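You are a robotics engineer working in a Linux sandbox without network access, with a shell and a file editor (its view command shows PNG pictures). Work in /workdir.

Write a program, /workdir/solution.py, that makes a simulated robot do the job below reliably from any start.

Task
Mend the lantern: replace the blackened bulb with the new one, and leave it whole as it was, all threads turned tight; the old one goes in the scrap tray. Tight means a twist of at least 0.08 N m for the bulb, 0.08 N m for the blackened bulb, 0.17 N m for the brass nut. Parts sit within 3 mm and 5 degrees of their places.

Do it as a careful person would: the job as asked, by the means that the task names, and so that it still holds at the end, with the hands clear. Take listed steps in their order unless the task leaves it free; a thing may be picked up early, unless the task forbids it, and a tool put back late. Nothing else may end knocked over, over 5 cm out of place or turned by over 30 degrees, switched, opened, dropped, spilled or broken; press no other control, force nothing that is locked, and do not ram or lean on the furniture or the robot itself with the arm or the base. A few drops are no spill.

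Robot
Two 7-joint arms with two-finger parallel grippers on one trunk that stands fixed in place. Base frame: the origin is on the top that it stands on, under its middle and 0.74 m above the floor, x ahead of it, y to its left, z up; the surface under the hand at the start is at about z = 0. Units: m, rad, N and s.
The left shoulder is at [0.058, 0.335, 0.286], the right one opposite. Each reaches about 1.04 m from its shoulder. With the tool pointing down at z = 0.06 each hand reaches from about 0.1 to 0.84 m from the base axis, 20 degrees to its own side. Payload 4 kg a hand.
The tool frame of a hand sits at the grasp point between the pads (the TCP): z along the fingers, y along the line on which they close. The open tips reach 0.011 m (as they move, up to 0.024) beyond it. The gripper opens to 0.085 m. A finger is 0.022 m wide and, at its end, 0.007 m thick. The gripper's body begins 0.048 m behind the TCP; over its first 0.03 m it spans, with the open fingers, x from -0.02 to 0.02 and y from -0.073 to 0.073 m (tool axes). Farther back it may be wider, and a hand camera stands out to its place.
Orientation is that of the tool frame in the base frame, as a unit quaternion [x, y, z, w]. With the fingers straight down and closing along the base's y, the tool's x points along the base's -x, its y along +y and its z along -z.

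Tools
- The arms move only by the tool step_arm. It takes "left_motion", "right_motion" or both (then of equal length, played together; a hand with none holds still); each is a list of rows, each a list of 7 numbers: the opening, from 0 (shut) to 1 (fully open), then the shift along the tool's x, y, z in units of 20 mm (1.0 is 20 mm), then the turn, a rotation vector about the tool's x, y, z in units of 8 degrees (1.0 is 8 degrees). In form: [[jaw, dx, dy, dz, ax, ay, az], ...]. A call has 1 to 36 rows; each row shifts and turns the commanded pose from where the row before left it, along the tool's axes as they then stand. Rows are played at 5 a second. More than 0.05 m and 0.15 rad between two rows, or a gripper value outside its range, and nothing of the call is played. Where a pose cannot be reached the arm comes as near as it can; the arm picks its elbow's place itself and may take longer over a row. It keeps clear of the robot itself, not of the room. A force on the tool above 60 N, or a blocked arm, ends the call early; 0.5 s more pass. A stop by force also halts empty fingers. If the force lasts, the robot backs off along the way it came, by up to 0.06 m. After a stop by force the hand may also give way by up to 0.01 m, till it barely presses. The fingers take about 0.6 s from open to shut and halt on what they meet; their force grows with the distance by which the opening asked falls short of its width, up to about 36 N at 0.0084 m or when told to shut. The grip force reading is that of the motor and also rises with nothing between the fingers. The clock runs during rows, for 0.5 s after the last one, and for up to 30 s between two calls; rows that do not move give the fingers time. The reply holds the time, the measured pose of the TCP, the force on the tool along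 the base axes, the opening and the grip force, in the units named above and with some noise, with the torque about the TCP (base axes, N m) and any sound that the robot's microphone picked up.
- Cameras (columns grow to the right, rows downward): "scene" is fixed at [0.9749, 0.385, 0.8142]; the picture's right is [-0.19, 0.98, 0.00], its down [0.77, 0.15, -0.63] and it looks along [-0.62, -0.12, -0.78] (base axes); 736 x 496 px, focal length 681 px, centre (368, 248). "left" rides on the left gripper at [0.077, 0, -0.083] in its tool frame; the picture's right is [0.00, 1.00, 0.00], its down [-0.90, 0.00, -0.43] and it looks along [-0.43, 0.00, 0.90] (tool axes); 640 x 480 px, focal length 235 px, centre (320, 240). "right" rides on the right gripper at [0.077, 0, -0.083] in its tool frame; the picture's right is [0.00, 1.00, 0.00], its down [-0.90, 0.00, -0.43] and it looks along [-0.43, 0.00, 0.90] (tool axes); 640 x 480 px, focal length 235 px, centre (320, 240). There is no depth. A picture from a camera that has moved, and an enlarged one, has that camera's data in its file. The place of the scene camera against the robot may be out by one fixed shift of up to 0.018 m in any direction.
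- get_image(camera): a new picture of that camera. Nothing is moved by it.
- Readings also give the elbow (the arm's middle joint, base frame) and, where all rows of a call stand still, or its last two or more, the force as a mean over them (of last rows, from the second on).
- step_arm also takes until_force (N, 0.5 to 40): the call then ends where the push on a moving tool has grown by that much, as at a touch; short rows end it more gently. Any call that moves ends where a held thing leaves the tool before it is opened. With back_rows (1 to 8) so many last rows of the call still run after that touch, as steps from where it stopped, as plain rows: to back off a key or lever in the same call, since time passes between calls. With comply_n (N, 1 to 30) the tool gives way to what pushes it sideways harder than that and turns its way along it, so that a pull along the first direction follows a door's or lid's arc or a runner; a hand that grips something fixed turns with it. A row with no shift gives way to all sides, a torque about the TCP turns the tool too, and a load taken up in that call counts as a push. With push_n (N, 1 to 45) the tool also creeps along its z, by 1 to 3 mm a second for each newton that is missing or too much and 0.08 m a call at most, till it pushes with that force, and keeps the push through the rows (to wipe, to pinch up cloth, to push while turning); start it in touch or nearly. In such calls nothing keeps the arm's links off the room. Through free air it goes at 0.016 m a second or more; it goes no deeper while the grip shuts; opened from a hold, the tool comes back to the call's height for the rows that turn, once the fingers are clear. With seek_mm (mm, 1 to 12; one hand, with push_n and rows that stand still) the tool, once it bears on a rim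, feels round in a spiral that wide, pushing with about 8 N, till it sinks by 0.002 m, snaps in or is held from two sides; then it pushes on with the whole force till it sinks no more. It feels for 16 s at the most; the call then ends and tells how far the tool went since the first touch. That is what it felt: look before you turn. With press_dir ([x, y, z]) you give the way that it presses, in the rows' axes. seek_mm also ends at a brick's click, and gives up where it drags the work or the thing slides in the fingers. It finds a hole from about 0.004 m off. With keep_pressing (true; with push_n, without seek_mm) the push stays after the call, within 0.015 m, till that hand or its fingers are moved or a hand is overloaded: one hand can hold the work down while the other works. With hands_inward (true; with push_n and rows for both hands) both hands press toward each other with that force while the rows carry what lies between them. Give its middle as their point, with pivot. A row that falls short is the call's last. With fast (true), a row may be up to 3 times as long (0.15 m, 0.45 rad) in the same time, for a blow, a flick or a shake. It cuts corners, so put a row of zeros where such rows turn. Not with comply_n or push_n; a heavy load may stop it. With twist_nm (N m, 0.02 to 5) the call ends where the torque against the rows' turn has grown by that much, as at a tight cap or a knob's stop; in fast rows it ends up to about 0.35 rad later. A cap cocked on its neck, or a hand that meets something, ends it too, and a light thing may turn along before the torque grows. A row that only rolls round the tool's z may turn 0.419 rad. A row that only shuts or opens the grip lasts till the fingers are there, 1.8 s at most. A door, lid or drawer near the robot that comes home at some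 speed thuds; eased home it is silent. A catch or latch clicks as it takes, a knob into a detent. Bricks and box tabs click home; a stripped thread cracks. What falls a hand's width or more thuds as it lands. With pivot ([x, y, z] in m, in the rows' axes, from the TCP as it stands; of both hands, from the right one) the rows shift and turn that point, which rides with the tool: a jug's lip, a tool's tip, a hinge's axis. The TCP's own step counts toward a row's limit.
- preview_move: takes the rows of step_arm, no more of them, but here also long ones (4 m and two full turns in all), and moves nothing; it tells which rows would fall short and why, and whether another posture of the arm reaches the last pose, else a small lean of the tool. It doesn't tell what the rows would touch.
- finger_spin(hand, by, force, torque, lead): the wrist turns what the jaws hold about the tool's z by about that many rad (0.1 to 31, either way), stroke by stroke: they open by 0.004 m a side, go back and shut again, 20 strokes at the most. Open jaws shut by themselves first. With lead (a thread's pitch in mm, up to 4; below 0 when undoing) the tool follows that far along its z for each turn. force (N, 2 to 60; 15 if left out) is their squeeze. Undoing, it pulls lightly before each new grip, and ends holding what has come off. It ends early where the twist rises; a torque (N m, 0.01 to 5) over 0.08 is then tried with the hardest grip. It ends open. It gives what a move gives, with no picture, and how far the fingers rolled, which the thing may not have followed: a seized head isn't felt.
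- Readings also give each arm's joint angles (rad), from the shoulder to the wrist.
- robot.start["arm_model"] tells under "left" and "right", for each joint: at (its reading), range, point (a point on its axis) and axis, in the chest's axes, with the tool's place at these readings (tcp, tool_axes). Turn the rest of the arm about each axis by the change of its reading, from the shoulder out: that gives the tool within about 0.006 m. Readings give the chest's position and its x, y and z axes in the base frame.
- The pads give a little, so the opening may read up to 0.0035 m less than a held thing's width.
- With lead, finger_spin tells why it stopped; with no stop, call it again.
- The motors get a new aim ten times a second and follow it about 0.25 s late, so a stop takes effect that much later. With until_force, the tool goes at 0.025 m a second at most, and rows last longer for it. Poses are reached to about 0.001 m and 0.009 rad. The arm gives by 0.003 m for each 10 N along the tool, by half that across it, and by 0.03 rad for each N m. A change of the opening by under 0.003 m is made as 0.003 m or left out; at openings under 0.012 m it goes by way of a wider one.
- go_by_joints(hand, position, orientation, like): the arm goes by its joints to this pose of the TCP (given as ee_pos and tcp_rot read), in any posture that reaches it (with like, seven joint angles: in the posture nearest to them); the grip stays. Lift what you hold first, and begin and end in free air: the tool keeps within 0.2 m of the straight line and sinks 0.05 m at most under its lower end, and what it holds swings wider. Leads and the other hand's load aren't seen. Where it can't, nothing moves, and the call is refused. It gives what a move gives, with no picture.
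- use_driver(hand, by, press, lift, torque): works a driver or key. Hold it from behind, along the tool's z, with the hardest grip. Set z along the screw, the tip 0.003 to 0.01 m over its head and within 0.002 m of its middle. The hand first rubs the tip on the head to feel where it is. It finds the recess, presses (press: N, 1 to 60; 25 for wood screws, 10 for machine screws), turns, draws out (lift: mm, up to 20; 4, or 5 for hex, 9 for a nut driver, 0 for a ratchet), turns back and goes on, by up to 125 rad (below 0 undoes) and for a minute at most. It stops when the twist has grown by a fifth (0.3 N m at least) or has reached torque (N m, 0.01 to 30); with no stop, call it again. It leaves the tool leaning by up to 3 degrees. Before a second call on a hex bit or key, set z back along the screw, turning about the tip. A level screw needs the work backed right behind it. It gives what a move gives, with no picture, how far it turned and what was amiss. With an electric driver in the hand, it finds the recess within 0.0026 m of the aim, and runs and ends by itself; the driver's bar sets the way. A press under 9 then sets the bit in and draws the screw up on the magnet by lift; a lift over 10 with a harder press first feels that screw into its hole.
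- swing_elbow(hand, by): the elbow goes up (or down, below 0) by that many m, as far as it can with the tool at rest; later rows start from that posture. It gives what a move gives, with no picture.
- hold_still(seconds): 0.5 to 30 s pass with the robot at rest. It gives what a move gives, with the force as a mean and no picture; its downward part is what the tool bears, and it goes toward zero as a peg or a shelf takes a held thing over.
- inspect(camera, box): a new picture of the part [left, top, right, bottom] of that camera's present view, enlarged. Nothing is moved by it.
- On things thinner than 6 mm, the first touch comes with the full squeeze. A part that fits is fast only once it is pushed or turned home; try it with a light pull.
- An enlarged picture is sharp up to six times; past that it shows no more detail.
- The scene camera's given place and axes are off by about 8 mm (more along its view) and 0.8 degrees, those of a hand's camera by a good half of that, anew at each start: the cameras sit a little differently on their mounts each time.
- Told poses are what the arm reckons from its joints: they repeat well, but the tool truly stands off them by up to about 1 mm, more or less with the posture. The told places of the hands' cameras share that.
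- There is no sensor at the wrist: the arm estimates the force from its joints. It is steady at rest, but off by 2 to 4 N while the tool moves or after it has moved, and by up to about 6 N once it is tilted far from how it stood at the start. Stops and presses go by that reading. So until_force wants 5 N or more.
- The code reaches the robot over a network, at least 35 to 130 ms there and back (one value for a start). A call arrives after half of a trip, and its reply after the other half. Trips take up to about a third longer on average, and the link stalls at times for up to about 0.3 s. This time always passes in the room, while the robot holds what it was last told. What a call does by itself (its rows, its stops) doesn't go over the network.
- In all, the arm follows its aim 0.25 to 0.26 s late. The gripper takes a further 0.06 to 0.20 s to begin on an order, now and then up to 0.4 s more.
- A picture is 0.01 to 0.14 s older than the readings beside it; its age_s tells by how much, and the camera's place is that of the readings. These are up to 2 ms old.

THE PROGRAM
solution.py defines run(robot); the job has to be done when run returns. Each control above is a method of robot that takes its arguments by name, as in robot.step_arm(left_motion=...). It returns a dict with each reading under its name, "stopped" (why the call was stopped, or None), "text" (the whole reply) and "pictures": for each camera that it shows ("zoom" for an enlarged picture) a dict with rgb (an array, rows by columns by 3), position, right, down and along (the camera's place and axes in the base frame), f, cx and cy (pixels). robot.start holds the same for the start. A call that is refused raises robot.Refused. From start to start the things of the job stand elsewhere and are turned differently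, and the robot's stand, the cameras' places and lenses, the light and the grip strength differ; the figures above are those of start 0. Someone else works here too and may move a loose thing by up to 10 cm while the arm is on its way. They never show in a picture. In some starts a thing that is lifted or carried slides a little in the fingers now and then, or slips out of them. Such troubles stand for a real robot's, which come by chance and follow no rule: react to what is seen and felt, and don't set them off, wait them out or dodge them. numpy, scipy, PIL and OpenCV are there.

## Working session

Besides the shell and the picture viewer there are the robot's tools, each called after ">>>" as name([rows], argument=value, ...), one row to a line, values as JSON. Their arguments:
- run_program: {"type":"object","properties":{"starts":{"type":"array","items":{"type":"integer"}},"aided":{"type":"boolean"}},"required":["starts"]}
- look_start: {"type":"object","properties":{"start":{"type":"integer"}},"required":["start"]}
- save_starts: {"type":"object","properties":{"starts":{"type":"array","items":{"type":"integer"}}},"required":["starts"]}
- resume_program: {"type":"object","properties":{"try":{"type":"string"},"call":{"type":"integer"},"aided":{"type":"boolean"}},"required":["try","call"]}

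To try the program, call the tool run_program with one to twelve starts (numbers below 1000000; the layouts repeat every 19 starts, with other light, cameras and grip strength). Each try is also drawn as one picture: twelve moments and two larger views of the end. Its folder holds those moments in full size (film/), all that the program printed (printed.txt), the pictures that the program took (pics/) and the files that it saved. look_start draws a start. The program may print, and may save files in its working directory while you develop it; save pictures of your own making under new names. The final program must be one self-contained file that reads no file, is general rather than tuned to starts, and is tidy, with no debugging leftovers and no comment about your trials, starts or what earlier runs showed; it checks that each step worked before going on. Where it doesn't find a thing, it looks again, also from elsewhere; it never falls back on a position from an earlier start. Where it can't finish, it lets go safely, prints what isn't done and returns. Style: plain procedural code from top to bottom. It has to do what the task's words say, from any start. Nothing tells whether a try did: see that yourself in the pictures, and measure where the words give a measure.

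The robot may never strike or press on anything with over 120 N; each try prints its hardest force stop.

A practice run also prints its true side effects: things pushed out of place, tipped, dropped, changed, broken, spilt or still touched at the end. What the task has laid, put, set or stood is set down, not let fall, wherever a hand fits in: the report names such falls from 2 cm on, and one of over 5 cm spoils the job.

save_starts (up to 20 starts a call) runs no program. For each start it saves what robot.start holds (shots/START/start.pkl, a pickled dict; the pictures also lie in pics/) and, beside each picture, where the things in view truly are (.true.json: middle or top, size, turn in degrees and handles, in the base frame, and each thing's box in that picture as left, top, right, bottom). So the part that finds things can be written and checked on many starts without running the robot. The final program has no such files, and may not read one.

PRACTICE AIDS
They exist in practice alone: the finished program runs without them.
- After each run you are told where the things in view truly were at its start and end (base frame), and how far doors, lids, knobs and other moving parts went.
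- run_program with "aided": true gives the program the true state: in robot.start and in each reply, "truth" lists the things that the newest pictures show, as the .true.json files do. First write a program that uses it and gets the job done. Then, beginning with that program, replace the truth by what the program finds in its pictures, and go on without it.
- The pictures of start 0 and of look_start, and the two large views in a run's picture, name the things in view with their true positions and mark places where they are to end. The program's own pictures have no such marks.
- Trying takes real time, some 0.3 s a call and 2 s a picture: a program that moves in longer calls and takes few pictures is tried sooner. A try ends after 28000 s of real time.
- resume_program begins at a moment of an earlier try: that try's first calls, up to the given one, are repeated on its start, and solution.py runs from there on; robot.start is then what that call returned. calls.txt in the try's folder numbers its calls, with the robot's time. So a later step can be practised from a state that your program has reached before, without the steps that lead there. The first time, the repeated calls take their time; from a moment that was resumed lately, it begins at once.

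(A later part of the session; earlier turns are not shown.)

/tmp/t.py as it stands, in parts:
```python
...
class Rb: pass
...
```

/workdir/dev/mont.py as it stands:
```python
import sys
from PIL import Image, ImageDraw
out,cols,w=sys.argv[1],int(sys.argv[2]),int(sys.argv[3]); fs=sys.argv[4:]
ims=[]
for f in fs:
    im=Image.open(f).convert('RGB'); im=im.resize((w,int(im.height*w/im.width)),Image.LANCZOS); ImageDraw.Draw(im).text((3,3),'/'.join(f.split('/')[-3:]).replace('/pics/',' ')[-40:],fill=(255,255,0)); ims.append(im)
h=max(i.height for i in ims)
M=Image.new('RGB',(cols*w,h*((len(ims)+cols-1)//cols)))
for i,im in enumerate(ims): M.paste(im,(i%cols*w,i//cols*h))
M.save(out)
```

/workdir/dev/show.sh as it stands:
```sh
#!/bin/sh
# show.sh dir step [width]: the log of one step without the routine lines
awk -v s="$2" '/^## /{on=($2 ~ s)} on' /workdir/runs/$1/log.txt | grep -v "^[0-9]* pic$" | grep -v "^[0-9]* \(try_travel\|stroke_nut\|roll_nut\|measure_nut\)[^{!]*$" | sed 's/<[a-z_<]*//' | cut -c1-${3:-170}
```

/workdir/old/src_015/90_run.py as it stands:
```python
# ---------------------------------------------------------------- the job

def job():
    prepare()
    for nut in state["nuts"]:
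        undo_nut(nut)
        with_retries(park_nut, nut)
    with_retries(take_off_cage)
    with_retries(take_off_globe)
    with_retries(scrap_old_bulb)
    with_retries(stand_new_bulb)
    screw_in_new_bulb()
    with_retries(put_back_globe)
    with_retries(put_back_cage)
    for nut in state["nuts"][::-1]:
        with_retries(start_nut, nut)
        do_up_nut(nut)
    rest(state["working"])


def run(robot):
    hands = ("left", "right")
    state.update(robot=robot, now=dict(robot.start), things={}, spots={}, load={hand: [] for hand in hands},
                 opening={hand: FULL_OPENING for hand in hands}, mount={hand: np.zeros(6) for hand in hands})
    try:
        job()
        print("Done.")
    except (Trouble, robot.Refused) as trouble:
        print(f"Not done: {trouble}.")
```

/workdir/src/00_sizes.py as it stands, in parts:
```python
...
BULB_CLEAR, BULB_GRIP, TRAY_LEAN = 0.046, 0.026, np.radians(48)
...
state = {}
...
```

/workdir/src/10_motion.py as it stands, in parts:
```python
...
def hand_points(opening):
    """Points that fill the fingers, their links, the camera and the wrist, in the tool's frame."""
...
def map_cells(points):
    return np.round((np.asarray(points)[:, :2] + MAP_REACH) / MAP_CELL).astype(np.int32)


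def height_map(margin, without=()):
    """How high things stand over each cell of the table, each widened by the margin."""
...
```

```bash
cd /workdir; cat src/50_common.py src/60_nuts.py
```

```text
# ---------------------------------------------------------------- holding and placing

def grip(hand, opening, width, load):
    """Shut on a thing of this width; load is the room it takes up, in the tool's frame."""
    if not -0.004 < set_opening(hand, opening) - width < 0.007:
        raise Slipped(f"the {hand} hand missed its grip")
    state["load"][hand] = [load]


def let_go(hand, opening):
    state["load"][hand] = []
    set_opening(hand, opening)


def close_in(hand, place, axes):
    """Bring the open fingers down round a thing."""
    move(hand, at_height(place, pose(hand)[0][2]), axes)
    if move(hand, place, axes, until_force=8):
        rise(hand, 0.03)
        raise Slipped(f"the {hand} hand came down on something")


def feel_down(hand, depth):
    """Sink gently till something is touched; the tool's height there."""
    if not rise(hand, -depth, longest=0.002, until_force=6):
        raise Misfit(f"the {hand} hand felt nothing under it")
    return pose(hand)[0][2]


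def lower_into(hand, place, axes, rim, spacing):
    """Lower the held thing into its seat at this pose; while it lands on the rim, try round about.

    The search goes widest along the pads, for that is the way in which a thing swings between them.
    """
    def land(offset):
        over = min(landings, default=place[2] + 0.008) + rim + 0.003
        rise(hand, over - pose(hand)[0][2], longest=0.005)
        for _ in range(3):
            if gap(pose(hand)[0], place + offset) > 0.0003:
                move(hand, at_height(place + offset, over), axes)
        return feel_down(hand, over - place[2] + 0.012)

    if move(hand, place + (rim + 0.011) * UP, axes, until_force=8):
        raise Misfit("a part catches on the way to its seat")
    across = unit(heading_of(axes[:, 1]))
    steps = sorted(((a + b % 2 / 2, 0.87 * b) for a in range(-5, 5) for b in range(-2, 3)), key=lambda s: np.hypot(s[0], 2 * s[1]))
    offsets = [spacing * (a * np.cross(across, UP) + b * across) for a, b in steps[:13]]
    landings = []
    for offset in offsets:
        landings.append(land(offset))
        if min(landings) < place[2] + 0.45 * rim or np.ptp(landings) > 0.6 * rim:
            if landings[-1] < min(landings) + 0.3 * rim or land(offsets[np.argmin(landings)]) < min(landings) + 0.3 * rim:
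                return
    raise Misfit("a part does not go into its seat")


def with_retries(step, *arguments):
    """Do a step, and begin it anew each time that a grip fails."""
    for _ in range(5):
        try:
            return step(*arguments)
        except Slipped as slip:
            print(f"Trying again: {slip}.")
            command("hold_still", seconds=1.0)
    raise Trouble("a grip fails again and again")


def roomy(hand, poses, opening, without=(), margins=(0.02, 0.01, 0.004)):
    """Those poses at which the hand touches nothing, the ones with most room first."""
    poses, points, found = list(poses), hand_points(opening), []
    for margin in margins:
        heights = height_map(margin, without)
        clear = [headroom(heights, hand, points, *each) > 0.002 for each in poses]
        found += [each for each, ok in zip(poses, clear) if ok]
        poses = [each for each, ok in zip(poses, clear) if not ok]
    return found


def look_from_above(hand, middle, z, reach=None):
    """Look with the camera as nearly straight over middle as the arm gets, and the tool at the height z."""
    poses = [(at_height(middle, z) + 0.077 * unit(heading), attitude(heading)) for heading in easy_headings(hand, middle, 12)]
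    try:
        travel_to_any(hand, roomy(hand, poses, state["opening"][hand], margins=[0.012]))
    except NoWay:
        travel_to_any(hand, roomy(hand, upright_poses(hand, within_reach(hand, at_height(middle, z))), state["opening"][hand]))
    return look(hand, None if reach is None else middle, reach)


def near_robot(points):
    """Which points lie by an arm's stand or under the hand that waits."""
    stands = np.minimum(gap(points, shoulder("left")), gap(points, shoulder("right")))
    return (stands < 0.06) | (gap(points, waiting_place(state["helper"])) < 0.1)


def parking_spots(hand, radius):
    """Places with this much bare table round them and out of the way of the work, the best first."""
    grid, bare = state["table"]
    columns, rows = map_cells(grid.reshape(-1, 3)).T
    free = bare & ~near_robot(grid) & (height_map(0.008)[rows, columns] == 0).reshape(bare.shape)
    room, away = ndimage.distance_transform_edt(free) * MAP_CELL - radius, gap(grid, shoulder(hand))
    score = 1 + 5 * np.minimum(room, 0.035) + np.minimum(gap(grid, state["lantern"]), 0.28) - 0.5 * away
    for spot in state["spots"].values():
        score += np.minimum(gap(grid, spot), 0.2)
    return peaks(score * (room > 0) * (away > 0.3) * (away < 0.67), grid, 0, 0.04, 8)


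def waiting_place(hand):
    """High up and drawn in, on the side where the hand began."""
    bearing = heading_of(state["robot"].start[f"{hand}_ee_pos"] - shoulder(hand))
    return at_height(shoulder(hand) + 0.32 * unit(bearing), 0.38)


def withdraw(hand):
    travel_to_any(hand, upright_poses(hand, waiting_place(hand)))


def step_aside(hand):
    """Stretch the arm out low along the table, so that the other hand can work close by its shoulder."""
    turn = np.radians(-20 if hand == "right" else 20)
    bearings = [state["outward"] + each for each in (turn, 2 * turn, 0.0)]
    travel_to_any(hand, [(at_height(shoulder(hand) + 0.62 * unit(each), 0.22), attitude(each + np.pi)) for each in bearings])


def take_turn(hand):
    """Make this hand the one that works at the lantern."""
    if state["working"] != hand:
        (withdraw if hand == state["main"] else step_aside)(state["working"])
        state["working"] = hand


def lantern_stands(stage):
    state["stage"] = stage
    state["things"]["lantern"] = [(circle(state["lantern"], radius), top) for radius, top in STAGES[stage]]


def over_lantern(hand):
    return gap(pose(hand)[0], state["lantern"]) < 0.06


# ---------------------------------------------------------------- getting to know the table

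def find_lantern():
    """Choose the hand that does most of the work and bring it over the lantern."""
    for hand in ("left", "right"):
        try_travel(hand, within_reach(hand, at_height(pose(hand)[0], 0.36)), pose(hand)[1])
    for _ in range(2):
        scene = mounted(command("get_image", camera="scene")["pictures"]["scene"], np.zeros(6))
        for guess in dishes_in(scene, np.array([0.3, 0.0, 0.0]), 0.8):
            hand, other = sorted(("left", "right"), key=lambda each: gap(shoulder(each), guess))
            state.update(main=hand, working=hand, helper=other)
            withdraw(other)
            for turn in np.radians([150, 90, 210, 270]):
                axes = attitude(heading_of(guess - shoulder(hand)) + turn)
                if not try_travel(hand, within_reach(hand, at_height(guess, 0.35)), axes):
                    continue
                guess = (dishes_in(look(hand), guess, 0.35) or [guess])[0]
                middle = at_height(guess, NUT_TOP)
                tops = [top for top, _ in nuts_in(look(hand, middle, 0.12), middle, 0.1)]
                if len(tops) == 2 and abs(gap(*tops) - 2 * STUD_RADIUS) < 0.012:
                    return note_lantern(tops)
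    raise Trouble("the lantern is not to be seen")


def note_lantern(tops):
    state["tops"] = sorted(tops, key=np.linalg.norm)
    state["lantern"] = at_height(np.mean(tops, axis=0), 0.0)
    state["outward"] = heading_of(state["tops"][1] - state["tops"][0])
    state["things"]["dish"] = [(circle(state["lantern"], DISH_RADIUS + 0.001), DISH_TOP),
                               (circle(state["lantern"], 0.088), NUT_TOP)]
    lantern_stands("cage")


def calibrate(hand):
    """Sight both nuts from several sides and heights to learn how the hand's camera sits."""
    middle, sightings = at_height(state["lantern"], NUT_TOP), []
    for z, turn in ((0.34, 90), (0.24, 90), (0.24, 180), (0.24, 270), (0.34, 270), (0.28, 225), (0.28, 135), (0.3, 45)):
        if len(sightings) < 9 and try_travel(hand, within_reach(hand, at_height(middle, z)), attitude(state["outward"] + np.radians(turn))):
            view = look(hand, middle, 0.1)
            for index, top in enumerate(state["tops"]):
                sightings += [(view, index, project(view, seen)) for seen, _ in nuts_in(view, top, 0.025)[:1]]
    if len(sightings) >= 6:
        state["mount"][hand], tops, misfit = solve_mount(sightings, state["tops"])
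        if misfit < 0.0006:
            return tops
    raise Trouble(f"the {hand} camera does not see the nuts well enough")


def survey():
    """Map the bare table and what stands on it, looking from more places until tray and new bulb are found."""
    hand, lantern, outward = state["main"], state["lantern"], state["outward"]
    views = []
    for out, aside, turn in ((0, 0, 270), (0, 0, 90), (0.33, 0, 90), (0.33, 0, 270), (0.2, -0.15, 180), (0.45, 0.1, 180)):
        place = within_reach(hand, at_height(lantern + out * unit(outward) + aside * unit(outward + np.pi / 2), 0.35))
        if try_travel(hand, place, attitude(outward + np.radians(turn))):
            views.append(look(hand))
        if len(views) >= 3 and note_table(views):
            return
    raise Trouble("the tray or the new bulb is not to be seen")


def note_table(views):
    """Note what these pictures show of the table; true if the tray and the new bulb are among it."""
    lantern = state["lantern"]
    grid = level_grid(lantern, 0.7, 0.0, MAP_CELL)
    bare = np.any([bare_table_in(view, grid) for view in views], axis=0)
    labels, _ = ndimage.label(~bare)
    state["table"] = grid, bare | (np.bincount(labels.ravel())[labels] * MAP_CELL ** 2 < 0.0004)
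    state["things"]["leaflet"] = leaflet_in(views, lantern)
    state["things"]["wood"] = [(patch, BLOCK_TOP) for view in views for patch in wooden_things_in(view, lantern, 0.55)]
    trays = [tray for tray in (tray_in(view, lantern, 0.6) for view in views) if tray is not None]
    whites = [spot for view in views[::-1] for spot in white_things_in(view, lantern, 0.55) if on_open_table(spot)]
    if trays and whites:
        note_tray(trays[-1])
        note_spot("bulb", whites[0])
    return bool(trays and whites)


def note_tray(corners):
    state["tray"] = corners
    state["things"]["tray"] = [(corners[[i - 1, i]], TRAY_TOP) for i in range(4)]


def note_spot(name, spot):
    radius, top = ON_TABLE[name]
    state["spots"][name] = at_height(spot, 0.0)
    state["things"][name] = [(circle(spot, radius), top)]


def forget_spot(name):
    state["spots"].pop(name, None)
    state["things"].pop(name, None)


def on_open_table(spot):
    """Whether there is table about this spot, and neither the leaflet nor the robot on it."""
    grid, bare = state["table"]
    column, row = map_cells([spot])[0]
    covered = height_map(0.01, ["dish", "wood", "tray", *state["spots"]])[row, column] > 0
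    return bare[gap(grid, spot) < 0.07].mean() > 0.1 and not covered and not near_robot(spot)


def prepare():
    find_lantern()
    note_lantern(calibrate(state["main"]))
    survey()
    state["nuts"] = [plan_nut(top) for top in state["tops"]]


# ---------------------------------------------------------------- the nuts

def stance(top, heading):
    """The leaning pose whose fingertips hold the nut with this top, beside the cage."""
    axes = attitude(heading, NUT_LEAN)
    return top - 0.005 * UP - NUT_DEPTH * axes[:, 2], axes


def plan_nut(top):
    """The hand that turns a nut, the headings it sweeps between, and where the nut waits on the dish."""
    outward = heading_of(top - state["lantern"])
    for hand in (state["main"], state["helper"]):
        bearing = heading_of(top - shoulder(hand))
        for side in sorted((1, -1), key=lambda each: np.cos(outward + each * NUT_SWEEP.mean() - bearing)):
            near, far = outward + side * NUT_SWEEP
            if all(arm_spans(hand, *stance(top, heading)) for heading in (near, far)):
                waiting = at_height(state["lantern"] + 0.074 * unit(outward + side * np.radians(38)), NUT_TOP - TAB_THICKNESS)
                return dict(hand=hand, stud=top, near=near, far=far, waiting=waiting, radius=NUT_RADIUS, height=0.0)
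    raise Trouble("a nut is out of reach")


def see_nut(nut, guess, reach=0.01):
    """The nut's top as the hand sees it near a guess; its size in the picture gives its distance."""
    for _ in range(2):
        view = look(nut["hand"], guess, reach + 0.018)
        for top, radius in nuts_in(view, guess, reach):
            return view["place"] + (top - view["place"]) * nut["radius"] / radius, top, radius
    raise Slipped("a nut is not where it should be")


def on_stud(nut):
    return nut["stud"] + nut["height"] * UP


def measure_nut(nut):
    """How far the nut stands over its tight place."""
    move(nut["hand"], *stance(on_stud(nut), nut["far"]), NUT_CLEAR)
    top = see_nut(nut, on_stud(nut))[0]
    if gap(top, nut["stud"]) > 0.003:
        raise Slipped("a nut is off its stud")
    nut["height"] = float(np.clip(top[2] - NUT_TOP, 0, NUT_THREAD))
    return top[2] - NUT_TOP


def stroke_nut(nut, way, count):
    """Turn the nut by gripping, sweeping and going back open; way is 1 to undo it and -1 to do it up."""
    hand, headings = nut["hand"], np.linspace(*sorted((nut["near"], nut["far"]))[::way], 4)
    sweep = [stance(on_stud(nut), heading) for heading in headings]
    stroke = [(*each, NUT_GRIP) for each in sweep] + [(*each, NUT_CLEAR) for each in sweep[::-1]]
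    for first in range(0, count, 4):
        move(hand, *sweep[0], NUT_CLEAR)
        follow(hand, stroke * min(4, count - first), start=sweep[0])


def roll_nut(nut, way, count):
    """Spin the loose nut by drawing one pad along it and the other one back, a sixth of a turn at most each time."""
    hand, (place, axes) = nut["hand"], stance(on_stud(nut), nut["near"])
    out, aside = unit(nut["near"]), 0.0034 * way * unit(nut["near"] + np.pi / 2)
    corners = [(0.009, -1), (0.003, -1), (-0.003, -1), (-0.003, 1), (0.003, 1), (0.009, 1)]
    loop, home = [(place + a * out + b * aside, axes, NUT_ROLL) for a, b in corners], place + 0.009 * out
    move(hand, place, axes, NUT_CLEAR)
    for first in range(0, count, 5):
        move(hand, home, axes, NUT_ROLL)
        follow(hand, loop * min(5, count - first) + [(home, axes, NUT_ROLL)], start=(home, axes))
    move(hand, place, axes, NUT_CLEAR)


def grip_nut(nut):
    grip(nut["hand"], NUT_GRIP, 2 * NUT_RADIUS, lattice((-0.013, -0.013, 0.012), (0.013, 0.013, 0.032)))


def lifts_off(nut):
    """Pull lightly at the held nut; if it is still on its thread, let it go."""
    hand = nut["hand"]
    start = pose(hand)[0]
    if not rise(hand, 0.005, longest=0.0013, until_force=8) and pose(hand)[0][2] > start[2] + 0.003:
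        return True
    let_go(hand, NUT_CLEAR)
    del nut["lying"]
    return False


def reach_round_nut(nut):
    """Bring the open fingers down round the nut on its stud."""
    hand = nut["hand"]
    let_go(hand, NUT_CLEAR)
    travel(hand, *stance(on_stud(nut), nut["far"]), above=0.03)
    close_in(hand, *stance(see_nut(nut, on_stud(nut))[1], nut["far"]))


def undo_nut(nut):
    """Turn the nut off its thread; it ends in the fingers just over its stud, or lies loose there."""
    hand = nut["hand"]
    if not state["mount"][hand].any():
        nut["stud"] = min(calibrate(hand), key=lambda top: gap(top, nut["stud"]))
    reach_round_nut(nut)
    if nut["height"] == 0:
        _, nut["stud"], nut["radius"] = see_nut(nut, nut["stud"])
    stroke_nut(nut, 1, 4)
    measure_nut(nut)
    for _ in range(4):
        if nut["height"] < NUT_THREAD - 0.002:
            roll_nut(nut, 1, int(5.5 * (NUT_THREAD - 0.001 - nut["height"]) / NUT_PITCH))
            measure_nut(nut)
    for _ in range(12):
        stroke_nut(nut, 1, int(np.clip(16 * (NUT_THREAD - nut["height"]) / NUT_PITCH + 2, 4, 32)))
        nut["lying"] = on_stud(nut)
        measure_nut(nut)
        move(hand, *stance(on_stud(nut), nut["far"]))
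        grip_nut(nut)
        if lifts_off(nut):
            return
    raise Trouble("a nut does not come off")


def stance_at(nut, top):
    """A stance for the nut anywhere on the dish, with the camera beside the cage's knob."""
    headings = heading_of(top - state["lantern"]) + np.radians([21, -21])
    return stance(top, min(headings, key=lambda heading: abs(wrap(heading - (nut["near"] + nut["far"]) / 2))))


def fetch_nut(nut):
    """Find the loose nut where it was last, or near there, and take hold of it."""
    hand = nut["hand"]
    let_go(hand, NUT_CLEAR)
    for above, reach in ((0.03, 0.02), (0.09, 0.06)):
        travel(hand, *stance_at(nut, nut["lying"]), above=above)
        try:
            nut["lying"] = see_nut(nut, nut["lying"], reach)[0]
            break
        except Slipped:
            continue
    travel(hand, *stance_at(nut, nut["lying"]), above=0.02)
    nut["lying"] = see_nut(nut, nut["lying"])[0]
    close_in(hand, *stance_at(nut, nut["lying"]))
    grip_nut(nut)
    if gap(nut["lying"], nut["stud"]) < 0.003 and not lifts_off(nut):
        raise Slipped("a nut is on its thread")


def carry_nut(nut, place, axes):
    """Take the held nut over the stud and the knob to a height above a pose."""
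    hand = nut["hand"]
    over = stance(nut["stud"] + (NUT_THREAD + 0.014) * UP, 0.0)[0][2]
    try:
        rise(hand, over - pose(hand)[0][2], longest=0.008)
        move(hand, at_height(place, over), axes)
    finally:
        nut["lying"] = at_height(pose(hand)[0] + NUT_DEPTH * pose(hand)[1][:, 2], NUT_TOP)


def park_nut(nut):
    """Lay the held nut on the dish."""
    hand = nut["hand"]
    carry_nut(nut, *stance_at(nut, nut["waiting"]))
    feel_down(hand, 0.032)
    let_go(hand, NUT_CLEAR)
    rise(hand, 0.03)
    nut["lying"] = see_nut(nut, nut["waiting"])[0]


def start_nut(nut):
    """Fetch the nut from the dish and set it on its stud."""
    hand = nut["hand"]
    fetch_nut(nut)
    nut["height"] = NUT_THREAD
    place, axes = stance(on_stud(nut), nut["far"])
    carry_nut(nut, place, axes)
    held = see_nut(nut, on_stud(nut) + pose(hand)[0] - place)[0] - pose(hand)[0]
    try:
        lower_into(hand, on_stud(nut) - held, axes, 0.003, 0.0009)
    except Misfit:
        park_nut(nut)
        raise
    let_go(hand, NUT_CLEAR)
    for _ in range(4):
        stroke_nut(nut, -1, 12)
        if measure_nut(nut) < NUT_THREAD - 0.001:
            del nut["lying"]
            return
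    raise Slipped("a nut does not take its thread")


def tighten_nut(nut):
    """Stroke on until the twist has risen in three strokes running."""
    hand, (first, last) = nut["hand"], sorted((nut["near"], nut["far"]), reverse=True)
    firm = 0
    for _ in range(40):
        move(hand, *stance(on_stud(nut), first), NUT_CLEAR)
        set_opening(hand, NUT_GRIP - 0.004)
        sweep = [(*stance(on_stud(nut), heading), NUT_GRIP - 0.004) for heading in np.linspace(first, last, 7)[1:]]
        firm = firm + 1 if follow(hand, sweep, twist_nm=0.3) else 0
        set_opening(hand, NUT_CLEAR)
        if firm == 3:
            return
    raise Trouble("a nut does not get tight")


def do_up_nut(nut):
    for _ in range(5):
        roll_nut(nut, -1, int(7 * nut["height"] / NUT_PITCH) + 2)
        if measure_nut(nut) < 0.0005:
            break
    tighten_nut(nut)
    if measure_nut(nut) > 0.001:
        raise Trouble("a nut jams above its seat")
    rise(nut["hand"], 0.04)


def take_off_nut(index):
    nut = state["nuts"][index]
    take_turn(nut["hand"])
    (fetch_nut if "lying" in nut else undo_nut)(nut)
    park_nut(nut)


def put_back_nut(index):
    nut = state["nuts"][index]
    take_turn(nut["hand"])
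    (start_nut if "lying" in nut else reach_round_nut)(nut)
    do_up_nut(nut)
```

```bash
cd /workdir; cat src/70_parts.py src/90_run.py
```

```text
# ---------------------------------------------------------------- the cage and the globe

def grip_cage(hand):
    grip(hand, CAGE_GRIP, KNOB_WIDTH, lattice((-0.045, -0.078, 0.02), (0.045, 0.078, CAGE_HOLD)))
    forget_spot("cage")


def grip_globe(hand):
    grip(hand, GLOBE_GRIP, 2 * GLOBE_RADIUS, lattice((-0.027, -0.027, 0.0), (0.027, 0.027, GLOBE_HOLD)))
    forget_spot("globe")


def leave(hand, name):
    """Open the hand, and note that the cage or the globe now stands under it."""
    let_go(hand, CAGE_CLEAR if name == "cage" else GLOBE_CLEAR)
    if over_lantern(hand):
        lantern_stands(name)
    else:
        note_spot(name, pose(hand)[0])
        state[f"{name} heading"] = heading_and_swing(pose(hand)[1])[0]
    rise(hand, 0.05)


def set_aside(hand, name):
    """Lift the held cage or globe off and stand it on the table; where it slips out over the table, it stays."""
    hold, opening, under = (CAGE_HOLD, CAGE_CLEAR, "globe") if name == "cage" else (GLOBE_HOLD, GLOBE_CLEAR, "bulb")
    try:
        if over_lantern(hand):
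            if rise(hand, 0.018, longest=0.003, until_force=15):
                raise Trouble(f"the {name} sticks")
            rise(hand, 0.17 + hold - pose(hand)[0][2], longest=0.015)
            lantern_stands(under)
        spots = parking_spots(hand, ON_TABLE[name][0] + 0.008)
        poses = [each for spot in spots for each in upright_poses(hand, at_height(spot, hold))]
        travel_to_any(hand, roomy(hand, poses, opening, margins=[0.012]), above=CLEARANCE)
        feel_down(hand, CLEARANCE + 0.015)
    except Slipped:
        if over_lantern(hand):
            leave(hand, name)
            raise
    leave(hand, name)


def take_off_cage():
    hand = state["main"]
    take_turn(hand)
    let_go(hand, CAGE_CLEAR)
    place = at_height(state["lantern"], DISH_FLOOR + CAGE_HOLD)
    along, across = ([(place, attitude(state["outward"] + np.radians(turn))) for turn in turns] for turns in ((90, 270), (180, 0)))
    close_in(hand, *travel_to_any(hand, along, above=0.03))
    try:
        grip_cage(hand)
        set_aside(hand, "cage")
    except Slipped:
        # A cage that has fallen back may stand askew: nudge its knob to the middle from the other two sides.
        let_go(hand, CAGE_CLEAR)
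        place, axes = travel_to_any(hand, across, above=0.03)
        close_in(hand, place + 0.008 * UP, axes)
        set_opening(hand, KNOB_WIDTH + 0.003)
        raise


def take_off_globe():
    hand = state["main"]
    let_go(hand, GLOBE_CLEAR)
    place = at_height(state["lantern"], DISH_FLOOR + GLOBE_HOLD)
    close_in(hand, *travel_to_any(hand, upright_poses(hand, place), above=0.05))
    grip_globe(hand)
    set_aside(hand, "globe")


def find_globe(hand):
    """The middle of the standing globe, measured from straight above."""
    spot = at_height(state["spots"]["globe"], GLOBE_SHOULDER)
    for reach in (0.04, 0.13, 0.04, 0.04, 0.2, 0.04, 0.04):
        view = look_from_above(hand, spot, 0.16 if reach < 0.1 else 0.24, reach + 0.04)
        fits = [fit_circle(view, guess, GLOBE_RADIUS, lambda colours: -brightness(colours), 0.003)
                for guess in globes_in(view, spot, reach)]
        for middle, radius, seen in sorted(fits, key=lambda fit: -fit[2])[:1]:
            if seen > 0.5 and abs(radius - GLOBE_RADIUS) < 0.0015:
                moved, spot = gap(middle, spot), middle
                note_spot("globe", spot)
                if moved < 0.008 and reach < 0.1:
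                    return spot
    raise Trouble("the globe is not to be seen")


def put_back_globe():
    hand = state["main"]
    if state["stage"] == "globe":
        take_off_globe()
    let_go(hand, GLOBE_CLEAR)
    place = at_height(find_globe(hand), GLOBE_HOLD)
    poses = roomy(hand, upright_poses(hand, place, 12), GLOBE_CLEAR, ["globe"])
    place, axes = travel_to_any(hand, poses, above=0.05)
    look(hand, at_height(place, GLOBE_SHOULDER), 0.06)
    close_in(hand, place, axes)
    grip_globe(hand)
    place = at_height(state["lantern"], DISH_FLOOR + GLOBE_HOLD)
    try:
        rise(hand, 0.02, longest=0.004)
        poses = upright_poses(hand, place)
        lower_into(hand, *travel_to_any(hand, poses, above=0.115), 0.006, 0.002)
    except Slipped as slip:
        (set_aside if isinstance(slip, Misfit) else leave)(hand, "globe")
        raise
    leave(hand, "globe")


def find_cage(hand):
    """The middle of the standing cage and the heading from which the fingers close along its tabs."""
    spot, heading = at_height(state["spots"]["cage"], TAB_THICKNESS / 2), state["cage heading"]
    for reach in (0.02, 0.13, 0.02, 0.02, 0.2, 0.02, 0.02):
        place = within_reach(hand, at_height(spot, 0.175 if reach < 0.1 else 0.28))
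        travel_to_any(hand, [(place, attitude(heading + turn)) for turn in (0, np.pi)])
        view = look(hand, spot, reach + 0.085)
        found = cage_in(view, spot, reach)
        if found:
            holes = tab_holes_in(view, *found)
            spot, tabs = (at_height(np.mean(holes, axis=0), spot[2]), heading_of(holes[1] - holes[0])) if holes else found
            heading += wrap(2 * (tabs + np.pi / 2 - heading)) / 2
            note_spot("cage", spot)
            if holes and reach < 0.1:
                return spot, heading
    raise Trouble("the cage is not to be seen")


def cage_in_hand(hand):
    """Where the middle of the held cage's foot is in the tool's frame, and how its tabs are turned there."""
    place, axes = pose(hand)
    guess = place + (CAGE_HOLD - TAB_THICKNESS / 2) * axes[:, 2]
    view = look(hand, guess, 0.095)
    found = cage_in(view, guess, 0.015)
    holes = found and tab_holes_in(view, *found)
    if not holes:
        raise Misfit("the cage does not hang as it should")
    twist = wrap(2 * (heading_of(holes[1] - holes[0]) - heading_of(axes[:, 1]))) / 2
    return axes.T @ (np.mean(holes, axis=0) - place), twist


def put_back_cage():
    hand = state["main"]
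    if state["stage"] == "cage":
        take_off_cage()
    let_go(hand, CAGE_CLEAR)
    spot, heading = find_cage(hand)
    close_in(hand, *travel_to_any(hand, [(at_height(spot, CAGE_HOLD), attitude(heading + turn)) for turn in (0, np.pi)], above=0.03))
    grip_cage(hand)
    seat = at_height(state["lantern"], DISH_FLOOR + TAB_THICKNESS / 2)
    try:
        rise(hand, 0.02, longest=0.004)
        foot, twist = cage_in_hand(hand)
        attitudes = [attitude(state["outward"] + turn - twist) for turn in (np.pi / 2, -np.pi / 2)]
        lower_into(hand, *travel_to_any(hand, [(seat - axes @ foot, axes) for axes in attitudes], above=0.125), 0.012, 0.0014)
    except Slipped as slip:
        (set_aside if isinstance(slip, Misfit) else leave)(hand, "cage")
        raise
    leave(hand, "cage")


# ---------------------------------------------------------------- the bulbs

def grip_bulb_in_socket(hand, foot):
    """Take the bulb that stands in the socket by its glass."""
    let_go(hand, BULB_CLEAR + 0.004)
    close_in(hand, *travel_to_any(hand, upright_poses(hand, at_height(state["lantern"], foot + BULB_HOLD)), above=0.04))
    grip_upright_bulb(hand)


def grip_upright_bulb(hand):
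    grip(hand, BULB_GRIP, 2 * BULB_RADIUS, lattice((-0.015, -0.015, 0.0), (0.015, 0.015, BULB_HOLD)))


def spin_bulb(hand, foot, way, outcome, **options):
    """Turn the bulb in the socket, in (way 1) or out (way -1), till the wrist tells of this outcome."""
    grip_bulb_in_socket(hand, foot)
    for _ in range(7):
        reply = command("finger_spin", hand=hand, by=way * 3.4 * np.pi, lead=way * 1000 * BULB_PITCH, **options)
        foot = pose(hand)[0][2] - BULB_HOLD
        if outcome in reply["text"]:
            return foot
        if reply["stopped"] or gap(pose(hand)[0], state["lantern"]) > 0.003 or not BULB_SEATED - 0.002 < foot < BULB_LOOSE + 0.002:
            let_go(hand, BULB_CLEAR + 0.004)
            straighten(hand)
            grip_bulb_in_socket(hand, np.clip(foot, BULB_SEATED, BULB_LOOSE))
    raise Trouble("a bulb turns without end in the socket")


def unscrew_old_bulb(hand):
    spin_bulb(hand, BULB_SEATED, -1, "still held")
    grip_upright_bulb(hand)
    if rise(hand, 0.025, longest=0.004, until_force=12):
        raise Trouble("the blackened bulb sticks in the socket")
    lantern_stands("socket")


def find_tray(hand):
    for z in (0.2, 0.3, 0.3):
        view = look_from_above(hand, state["tray"].mean(0), z)
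        tray = tray_in(view, state["tray"].mean(0), 0.3)
        if tray is not None:
            note_tray(tray)
            return view
    raise Trouble("the tray is not to be seen")


def tray_poses(hand):
    """Poses that hold the bulb aslant with its foot on the tray's floor, those with most room about the wrist first."""
    poses = []
    for heading in np.radians(np.arange(0, 360, 15)):
        foot = at_height(state["tray"].mean(0) - 0.04 * unit(heading), TRAY_FLOOR + 0.004)
        poses += [(foot - BULB_HOLD * axes[:, 2], axes) for axes in (attitude(heading, TRAY_LEAN), attitude(heading + np.pi, -TRAY_LEAN))]
    heights, points = height_map(0.06, ["tray"]), hand_points(BULB_CLEAR)
    return sorted(roomy(hand, poses, BULB_CLEAR), key=lambda each: -round(headroom(heights, hand, points[points[:, 2] < -0.08], *each), 2))


def lay_in_tray(hand):
    find_tray(hand)
    place, _ = travel_to_any(hand, tray_poses(hand), above=0.03)
    move(hand, place, longest=0.003, until_force=6)
    let_go(hand, BULB_CLEAR)
    rise(hand, 0.06)


def scrap_old_bulb():
    hand = state["main"]
    unscrew_old_bulb(hand)
    try:
        lay_in_tray(hand)
    except Slipped:
        let_go(hand, BULB_CLEAR)
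        if over_lantern(hand):
            lantern_stands("bulb")
            raise
    if not holds_bulb(find_tray(hand), state["tray"]):
        raise Trouble("the blackened bulb is not in the tray")


def find_bulb(hand):
    """The middle of the lying bulb's glass, measured from straight above, and the heading of its tip."""
    spot = at_height(state["spots"].get("bulb", pose(hand)[0]), BULB_RADIUS)
    for reach in (0.14, 0.14, 0.3, 0.3):
        view = look_from_above(hand, spot, 0.2 if reach < 0.2 else 0.33)
        for guess in filter(on_open_table, white_things_in(view, spot, reach)):
            note_spot("bulb", guess)
            for _ in range(2):
                found = bulb_in(look_from_above(hand, guess, 0.13, 0.075), guess)
                if found is None:
                    break
                if gap(found[0], guess) < 0.012:
                    return found
                guess = found[0]
    raise Trouble("the new bulb is not to be seen")


def bulb_grips(hand, glass, heading, slants, rolls):
    """Free poses that take the lying bulb by its glass; a slant is a side for the camera and a lean toward the tip."""
    points, poses = np.vstack([hand_points(BULB_CLEAR), hand_points(2 * BULB_RADIUS)]), []
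    for roll in np.radians(rolls):
        for side, lean in slants:
            axes = turned(roll * unit(heading)) @ attitude(heading + np.pi * (side < 0), side * np.radians(lean))
            place = glass - 0.003 * unit(heading) - (tip_reach(2 * BULB_RADIUS) - 0.008) * axes[:, 2]
            lift = max(0.0, 0.003 - (place + points @ axes.T)[:, 2].min()) / -axes[2, 2]
            if lift < 0.005 and arm_spans(hand, place, axes):
                poses.append((place - lift * axes[:, 2], axes))
    return roomy(hand, poses, BULB_CLEAR, ["bulb"])


def handy_grips(hand, glass, heading):
    """Grips from which the bulb can be stood in the socket with the hand clear of the dish."""
    return bulb_grips(hand, glass, heading, [(-1, 30), (1, 45), (1, 35)], [0, 10, -10])


def pick_new_bulb(hand):
    """Take hold of the lying bulb; where its foot is in the tool's frame, and the way to its tip."""
    let_go(hand, BULB_CLEAR)
    glass, heading = find_bulb(hand)
    try:
        place, axes = travel_to_any(hand, handy_grips(hand, glass, heading), above=0.04)
    except NoWay:
        slants = [(side, lean) for lean in (0, 15, -15, 30, -30, 45, -45) for side in (1, -1)]
        place, axes = travel_to_any(hand, bulb_grips(hand, glass, heading, slants, [0, 12, -12, 24, -24]), above=0.04)
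    if not white_things_in(look(hand, glass, 0.06), glass, 0.012):
        raise Slipped("the new bulb has been moved")
    close_in(hand, place, axes)
    place, axes = pose(hand)
    foot = axes.T @ (glass - (BULB_LENGTH - BULB_GLASS / 2) * unit(heading) - place) * [1, 0, 1]
    way = axes.T @ unit(heading) * [1, 0, 1]
    ball = lattice((-0.012,) * 3, (0.012,) * 3)
    grip(hand, BULB_GRIP, 2 * BULB_RADIUS, np.vstack([ball + foot + s * way for s in (0.012, 0.04, 0.067)]))
    forget_spot("bulb")
    return foot, way


def lay_new_bulb(hand, lying, way):
    """Lay the held bulb on the table as it lay in this pose, but where and how it is easy to take."""
    poses = []
    for spot in parking_spots(hand, 0.06)[:4]:
        for heading in heading_of(spot - shoulder(hand)) + np.radians([45, -45, 0, 90, -90]):
            if any(strain(hand, *each) < 1 for each in handy_grips(hand, at_height(spot, BULB_RADIUS), heading)):
                poses.append((at_height(spot, lying[0][2]), turned((heading - heading_of(lying[1] @ way)) * UP) @ lying[1]))
    travel_to_any(hand, roomy(hand, poses, BULB_CLEAR), above=CLEARANCE)
    feel_down(hand, CLEARANCE + 0.005)
    let_go(hand, BULB_CLEAR)
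    note_spot("bulb", pose(hand)[0])
    rise(hand, 0.05)


def stand_new_bulb(hand):
    """Take the new bulb up, turn it upright and stand it in the socket."""
    seat = at_height(state["lantern"], BULB_LOOSE)
    foot, way = pick_new_bulb(hand)
    lying, width, lean = pose(hand), reading(hand, "gripper_width"), np.arctan2(way[0], -way[2])
    poses = [(seat - axes @ foot, axes) for axes in (attitude(heading, lean) for heading in easy_headings(hand, seat, 18))]
    try:
        rise(hand, 0.02, longest=0.004)
        if abs(lean) > np.radians(65):
            raise Misfit("the new bulb has to be laid where it is easier to take")
        place, axes = travel_to_any(hand, roomy(hand, poses, BULB_CLEAR, ["lantern"]), above=0.045)
        if reading(hand, "gripper_width") < width - 0.001:
            raise Misfit("the new bulb has slid in the fingers")
        lower_into(hand, place, axes, SOCKET_TOP - BULB_LOOSE, 0.002)
    except Misfit:
        lay_new_bulb(hand, lying, way)
        raise
    except Slipped:
        if not over_lantern(hand):
            raise
    let_go(hand, BULB_CLEAR)
    rise(hand, 0.07)
    lantern_stands("bulb")


def fit_new_bulb():
    hand = state["main"]
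    stand_new_bulb(hand)
    try:
        foot = spin_bulb(hand, BULB_LOOSE, 1, "torque asked for", torque=0.25)
    except Slipped:
        lantern_stands("socket")
        raise
    let_go(hand, BULB_CLEAR + 0.004)
    rise(hand, 0.05)
    if foot > BULB_SEATED + 0.005:
        raise Trouble("the new bulb jams above its seat")


# ---------------------------------------------------------------- the job

def stand_clear():
    """Set down whatever is still held, and take the hand away."""
    hand = state["working"]
    try:
        if state["load"][hand]:
            rise(hand, -pose(hand)[0][2], until_force=6)
        let_go(hand, min(FULL_OPENING, float(reading(hand, "gripper_width")) + 0.012))
        withdraw(hand)
    except (Trouble, state["robot"].Refused) as trouble:
        print(f"The {hand} hand may not be clear: {trouble}.")


def run(robot):
    hands = ("left", "right")
    state.update(robot=robot, now=dict(robot.start), things={}, spots={}, working="left", load={hand: [] for hand in hands},
                 opening={hand: FULL_OPENING for hand in hands}, mount={hand: np.zeros(6) for hand in hands})
    to_do = [("finding the parts", prepare),
             ("taking off the near nut", take_off_nut, 0),
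             ("taking off the far nut", take_off_nut, 1),
             ("taking off the cage", take_off_cage),
             ("taking off the globe", take_off_globe),
             ("laying the blackened bulb in the tray", scrap_old_bulb),
             ("screwing the new bulb tight", fit_new_bulb),
             ("putting back the globe", put_back_globe),
             ("putting back the cage", put_back_cage),
             ("screwing the far nut tight", put_back_nut, 1),
             ("screwing the near nut tight", put_back_nut, 0)]
    try:
        while to_do:
            with_retries(*to_do[0][1:])
            del to_do[0]
        print("The lantern is mended.")
    except (Trouble, robot.Refused) as trouble:
        print(f"Stopped: {trouble}. Not done: {', '.join(step[0] for step in to_do)}.")
    stand_clear()
```

```bash
cd /workdir; cat /tmp/t5.py; echo ----; cat /tmp/t.py; echo ----; cat dev/build.sh dev/probe.sh dev/sh2.sh; ls dev; ls runs/022_start51 | head -40; dev/sh2.sh 022_start51 "fit_new_bulb" 200 | head -40
```

```text
exec(open('/tmp/t.py').read().split("if __name__")[0])
ims=[]
for d in sorted(glob.glob('runs/021_start*')):
    p=glob.glob(d+'/state_*scrap*')
    if not p: continue
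    st=pickle.load(open(sorted(p)[0],'rb')); h=st['main']; r=Rb(); r.start=st.pop('start'); state.clear(); state.update(st,robot=r,now=dict(r.start))
    fs=[f[:-5] for f in sorted(glob.glob(d+f'/pics/0[1-4]*_{h}.json'))][1:]
    views=[mounted(pic(f),st['mount'][h]) for f in fs]
    del state['things']['coloured']
    ok=note_table(views); lantern_stands('socket')
    ok=sorted([(p,a) for p,a in tray_poses(h) if arm_spans(h,p,a)],key=lambda e:max(1,strain(h,*e)))
    print(d,len(fs),len(state['things']['wood']),len(ok),[(hl(e[1]),'under' if e[1][2,0]<0 else 'over',wr(h,*e),'%.2f'%strain(h,*e)) for e in ok[:2]])
    H=height_map(0.004); c=map_cells([state['lantern']+0.15*unit(state['outward'])])[0]
    im=cv2.applyColorMap((np.sqrt(H[c[1]-120:c[1]+120,c[0]-120:c[0]+120]/0.27)*255).astype('u1'),cv2.COLORMAP_JET)
    p,a=ok[0]
    for q in map_cells(p+hand_points(BULB_CLEAR)@a.T)[::5]-c+120:
        if (q>=0).all() and (q<240).all(): im[q[1],q[0]]=255
    ims.append(cv2.resize(im[::-1],(360,360),interpolation=0))
while len(ims)%4: ims.append(ims[0]*0)
cv2.imwrite('/tmp/b.png',np.vstack([np.hstack(ims[i:i+4]) for i in range(0,len(ims),4)]))
----
import sys; sys.path.insert(0,'/workdir/dev')
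exec(open('/workdir/dev/t1.py').read())
for f in sorted(glob.glob('/workdir/src/[5-7]*.py')): exec(open(f).read())
class Rb: pass
def setup(s):
    st=pickle.load(open(f'/workdir/shots/{s}/start.pkl','rb')); r=Rb(); r.start=st
    state.update(robot=r,now=dict(st),things={},spots={})
    L,al=lant(s); state['lantern']=L; state['outward']=al
    T={}
    for c in ('scene','left','right'):
        for t in json.load(open(f'/workdir/shots/{s}/pics/000_{c}.true.json'))['things']:
            if 'centre' in t: T[t['name']]=t
    lf=T['leaflet']; c=np.array(lf['centre']); c[2]=0; along=unit(np.radians(lf['yaw'])); back=np.cross(UP,along)
    if back@(c-L)<0: back=-back
    a=c-0.0965*back-0.22*along; b=a+0.44*along
    state['things']['leaflet']=[([e+d*back for e in (a,b) for d in (k*0.02,0.22)],(k+1)*0.027) for k in range(10)]
    state["things"]["dish"] = [(circle(L, DISH_RADIUS + 0.001), DISH_TOP),(circle(L, 0.088), NUT_TOP)]
    def box(t,h): 
        c=np.array(t['centre']); u=unit(np.radians(t['yaw'])); v=np.cross(UP,u); sx,sy=t['size'][:2]
        return np.array([at_height(c+i*sx/2*u+j*sy/2*v,h) for i,j in ((1,1),(1,-1),(-1,-1),(-1,1))])
    state['tray']=box(T['scrap tray'],0.03)
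    state['things']['coloured']=[(state['tray'],0.03)]+([(box(T['bulb block'],0.03),0.03)] if 'bulb block' in T else [])
    return ('left' if s%19 in (0,6) else 'right'),T
def wr(hand,p,a):
    e,w=elbow_and_wrist(hand,p,a); f=(w-e)/np.linalg.norm(w-e); s=unit(heading_of(w-shoulder(hand))+np.pi/2)
    return "d%.2f b%.0f r%.0f"%(np.linalg.norm(w-shoulder(hand)),np.degrees(np.arccos(f@a[:,2])),np.degrees(np.arctan2(s@a[:,2],np.cross(s,f)@a[:,2])))
def hl(a):
    h,sw=heading_and_swing(a); return "y%.0f l%.0f"%(np.degrees(wrap(h)),np.degrees(np.linalg.norm(sw)))
if __name__=='__main__':
  for s in range(19):
    hand,T=setup(s)
    ok=[(p,a) for p,a in roomy(tray_poses(),BULB_CLEAR,[hand,'coloured']) if arm_spans(hand,p,a)]
    b=T['bulb']; hd=np.radians(b['yaw']+90); 
    out=[]
    for hd_ in (hd,hd+np.pi):
        g=np.array(b['centre'])+0.013*unit(hd_); g[2]=BULB_RADIUS
        gr=[(p,a) for p,a in roomy(bulb_grips(g,hd_),BULB_CLEAR,[hand]) if arm_spans(hand,p,a)]
        out.append("%d %s %s"%(len(gr),hl(gr[0][1]),wr(hand,*gr[0])) if gr else "NONE")
    print(s,'tray',len(ok),hl(ok[0][1]) if ok else '',wr(hand,*ok[0]) if ok else '','| bulb',out)
  for s in (0,6,2,5,9):
    hand,T=setup(s)
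    for lean in (-60,-70,-80,45,55):
        l=np.radians(lean); res=[]
        for h in range(0,360,20):
            a=attitude(np.radians(h),l); p=at_height(state['lantern'],0.122)-0.015*a[:,2]
            if arm_spans(hand,p,a) and list(roomy([(p,a)],BULB_CLEAR,[hand])): res.append(h)
        print(s,lean,res)
----
#!/bin/sh
cd /workdir; cat src/*.py > solution.py; [ "$1" = final ] || cat dev/devlog.py >> solution.py; python3 -m pyflakes solution.py 2>/dev/null; python3 -c "import solution"; wc -l solution.py
#!/bin/sh
# probe.sh file.py: solution.py = sources + logger + file (which redefines run or job)
cd /workdir; cat src/*.py dev/devlog.py dev/probe_head.py $1 > solution.py; python3 -c "import solution"
#!/bin/sh
# sh2.sh dir step [width]: compact view
/workdir/dev/show.sh $1 "$2" 400 | sed 's/F\[[^]]*\] M[-0-9.]* //; s/ q\[[^]]*\]//; s/ (\(left\|right\) hand)//; s/no reach.*(row/no reach (row/' | cut -c1-${3:-150}
build.sh
bulbs.py
devlog.py
ed.py
kin.py
last.sh
lib0.py
lib1.py
lib2.py
mont.py
probe.sh
probe_head.py
resume.py
sh2.sh
show.sh
stance.py
t1.py
util.py
calls.txt
film
film.png
log.txt
pics
printed.txt
solution.py
state_000_prepare.pkl
state_035_take_off_nut.pkl
state_117_take_off_nut.pkl
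state_181_take_off_cage.pkl
state_197_take_off_globe.pkl
state_212_scrap_old_bulb.pkl
state_239_fit_new_bulb.pkl
## fit_new_bulb at call 239 t602
240 set_opening r t602 399.0 -494.6 199.8 y154 l0 w46.0/0 e-14
  = find_bulb ([ 0.2957 -0.5798  0.0165], 1.11701)
  RAISE pick_new_bulb NoWay('the right hand finds no clear way')
  RAISE fit_new_bulb NoWay('the right hand finds no clear way') ['stand_new_bulb', 'wrapped', 'pick_new_bulb', 'travel_to_any']
247 set_opening r t609 242.4 -532.1 129.8 y132 l0 w58.1/0 e-8
```

```bash
cd /workdir; cat dev/t1.py; cat dev/devlog.py dev/probe_head.py; cat > /tmp/t6.py <<'EOF'
exec(open('/tmp/t.py').read().split("if __name__")[0])
def load(p):
    st=pickle.load(open(p,'rb')); r=Rb(); r.start=st.pop('start'); state.clear(); state.update(st,robot=r)
    state.setdefault('now',dict(r.start)); return st['main']
def draw(c,poses=(),opening=BULB_CLEAR,n=80):
    H=height_map(0.004); c=map_cells([c])[0]
    im=cv2.applyColorMap((np.sqrt(H[c[1]-n:c[1]+n,c[0]-n:c[0]+n]/0.27)*255).astype('u1'),cv2.COLORMAP_JET)
    for p,a in poses:
        for q in map_cells(p+hand_points(opening)@a.T)[::5]-c+n:
            if (q>=0).all() and (q<2*n).all(): im[q[1],q[0]]=255
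    return cv2.resize(im[::-1],(640,640),interpolation=0)
if __name__=='__main__':
    h=load('runs/022_start51/state_239_fit_new_bulb.pkl')
    g=np.array([0.2957,-0.5798,0.0165]); hd=1.117
    print([ (len(p), p.mean(0).round(3), np.ptp(p,axis=0).round(3)) for p,_ in state['things']['wood']])
    cv2.imwrite('/tmp/b.png',draw(g))
EOF
python3 /tmp/t6.py; ls runs/022_start51/pics | tail -12
```

```text
import glob,pickle,json,sys,warnings
sys.path.insert(0,'/workdir/dev')
for f in sorted(glob.glob('/workdir/src/[0-4]*.py')): exec(open(f).read())
from util import pic
np.set_printoptions(precision=2,suppress=True,linewidth=200)
A=np.array([0.3889,0.2475,0]);B=np.array([0.2475,-0.3889,0])
def lant(s): return (A,np.radians(45)) if s%19 in (0,6) else (B,np.radians(-45))


# ---- development log
import inspect as _inspect, pickle as _pickle, traceback as _tb
np.set_printoptions(precision=4, suppress=True, linewidth=220)
LOG = open("log.txt", "w")
def log(*a): print(*a, file=LOG, flush=True)
def truth(name): return [t for t in state["now"].get("truth", []) if t["name"] == name and "centre" in t]
_command = command
_seen = {}
def _who(): return "<".join([f.function for f in _inspect.stack()[2:8] if f.function not in ("follow", "move", "rise", "run", "job", "<module>", "wrapped", "with_retries")][:3])
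def swivel(h):
    p, R = pose(h); w = p - 0.31 * R[:, 2] - shoulder(h); w /= np.linalg.norm(w)
    side = np.cross(UP, w); side /= np.linalg.norm(side); e = reading(h, "elbow") - shoulder(h)
    return np.degrees(np.arctan2(e @ side, e @ np.cross(w, side)))
def command(control, **arguments):
    reply = _command(control, **arguments)
    state["calls"] = state.get("calls", 0) + 1
    if control in ("inspect", "get_image"):
        s = "%d pic" % state["calls"]; p, R = pose(state.get("last", "left"))
    else:
        hands = [h for h in ("left", "right") if h + "_motion" in arguments or arguments.get("hand") == h] or [state.get("last", "left")]
        h = state["last"] = hands[0]
        p, R = pose(h); y, sw = heading_and_swing(R)
        s = "%d %s %s t%.0f %s y%.0f l%.0f F%s M%.2f w%.1f/%.0f" % (state["calls"], _who()[:50], h[0], reply["clock"], " ".join("%.1f" % x for x in p * 1000), np.degrees(wrap(y)), np.degrees(np.linalg.norm(sw)), np.round(reply[h + "_force"]).astype(int), reply[h + "_moment"][2], reply[h + "_gripper_width"] * 1000, reply[h + "_finger_force"])
        s += " e%.0f" % swivel(h)
        if control != "step_arm" or _who().startswith("try_travel"): s += " q%s" % reading(h, "joint angles").round(1)
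        ex = [l for l in reply["text"].split("\n") if not l.startswith(("left_", "right_", "chest", "clock", "left joints", "right joints"))]
        if ex: s += " !" + "|".join(ex).replace("; the commanded pose now lies on the row's line, as far along as the tool got", "").replace("the force on the tool changed by as much as was asked", "force").replace("; the commanded pose is now the measured one", "").replace("stopped in ", "")
    count = {}
    for t in reply.get("truth", []):
        if "centre" not in t: continue
        k = t["name"].split()[-1] if t["name"] != "blackened bulb" else "old"
        if k == "nut": k += str(count.setdefault(k, 0)); count["nut"] += 1
        v = (t["centre"], t["yaw"], t["tilt"])
        if k in _seen and _seen[k] != v:
            c = np.array(t["centre"]); s += " {%s %s y%d t%d" % (k, (c * 1000).round().astype(int), t["yaw"], t["tilt"])
            if np.linalg.norm(c - p) < 0.1: s += " hand%s" % (R.T @ (c - p) * 1000).round(1)
            s += "}"
        _seen[k] = v
    log(s)
    return reply
def in_reach(hand, poses):
    rows = rows_along(pose(hand), [(*each, state["opening"][hand]) for each in poses], longest=9, widest=9)
    text = state["robot"].preview_move(**{f"{hand}_motion": rows})["text"]; r = "every row is in reach" in text
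    state["calls"] = state.get("calls", 0) + 1
    if not r: log("%d no reach" % state["calls"], _who(), poses[-1][0], "y%.0f" % np.degrees(heading_and_swing(poses[-1][1])[0]), "top %.3f" % max(p[0][2] for p in poses), "n%d" % len(rows), reading(hand, "joint angles").round(1), text.replace("\n", "|")[:300])
    return r
def _short(x):
    if isinstance(x, (list, tuple)): return "(" + ", ".join(_short(e) for e in x) + ")"
    if isinstance(x, (float, np.floating)): return "%.5f" % x
    return str(x).replace("\n", "")
def _wrap(name):
    f = globals()[name]
    def wrapped(*a, **k):
        try: r = f(*a, **k)
        except Trouble as e:
            log("  RAISE", name, repr(e)); raise
        log("  =", name, _short(r)[:200]); return r
    globals()[name] = wrapped
def _step(name):
    f = globals()[name]
    def wrapped(*a, **k):
        log("## %s at call %d t%.0f" % (name, state.get("calls", 0), state["now"]["clock"]))
        keep = {k: v for k, v in state.items() if k not in ("robot", "now")}
        keep["start"] = {k: v for k, v in state["robot"].start.items() if k != "truth"}
        _pickle.dump(keep, open("state_%03d_%s.pkl" % (state.get("calls", 0), name), "wb"))
        try: return f(*a, **k)
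        except Trouble as e:
            log("  RAISE", name, repr(e), [x.name for x in _tb.extract_tb(e.__traceback__)][-4:]); raise
    globals()[name] = wrapped
for _n in "solve_mount see_nut measure_nut lifts_off spin_bulb find_globe find_cage cage_in_hand find_bulb pick_new_bulb".split():
    if _n in globals(): _wrap(_n)
for _n in "prepare take_off_nut put_back_nut take_off_cage take_off_globe scrap_old_bulb fit_new_bulb put_back_globe put_back_cage".split():
    if _n in globals(): _step(_n)

def restore(robot, path):
    keep = _pickle.load(open("/workdir/runs/" + path, "rb"))
    start = keep.pop("start"); state.update(keep)
    class R:
        def __getattr__(s, k): return getattr(robot, k)
    state["robot"] = R(); state["robot"].start = start
    state["now"] = {**start, **dict(robot.start)}
[(1442, array([ 0.36, -0.63,  0.03]), array([0.09, 0.1 , 0.  ])), (1378, array([ 0.36, -0.63,  0.03]), array([0.09, 0.09, 0.  ])), (751, array([ 0.49, -0.27,  0.03]), array([0.12, 0.08, 0.  ])), (1289, array([ 0.3 , -0.47,  0.03]), array([0.17, 0.15, 0.  ])), (1243, array([ 0.37, -0.64,  0.03]), array([0.09, 0.09, 0.  ]))]
206_zoom.json
206_zoom.png
216_zoom.json
216_zoom.png
270_right.json
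270_right.png
279_right.json
279_right.png
283_right.json
283_right.png
286_zoom.json
286_zoom.png
```

```bash
cd /workdir; python3 dev/mont.py /tmp/m.png 3 640 /tmp/b.png runs/022_start51/pics/283_right.png runs/022_start51/pics/286_zoom.png; ls runs/022_start51/pics | head -40
```

```text
000_left.json
000_left.png
000_right.json
000_right.png
000_scene.json
000_scene.png
005_scene.json
005_scene.png
011_right.json
011_right.png
012_zoom.json
012_zoom.png
015_zoom.json
015_zoom.png
018_zoom.json
018_zoom.png
022_zoom.json
022_zoom.png
025_zoom.json
025_zoom.png
028_zoom.json
028_zoom.png
032_right.json
032_right.png
036_right.json
036_right.png
039_right.json
039_right.png
045_zoom.json
045_zoom.png
048_zoom.json
048_zoom.png
052_zoom.json
052_zoom.png
056_zoom.json
056_zoom.png
059_zoom.json
059_zoom.png
065_zoom.json
065_zoom.png
```

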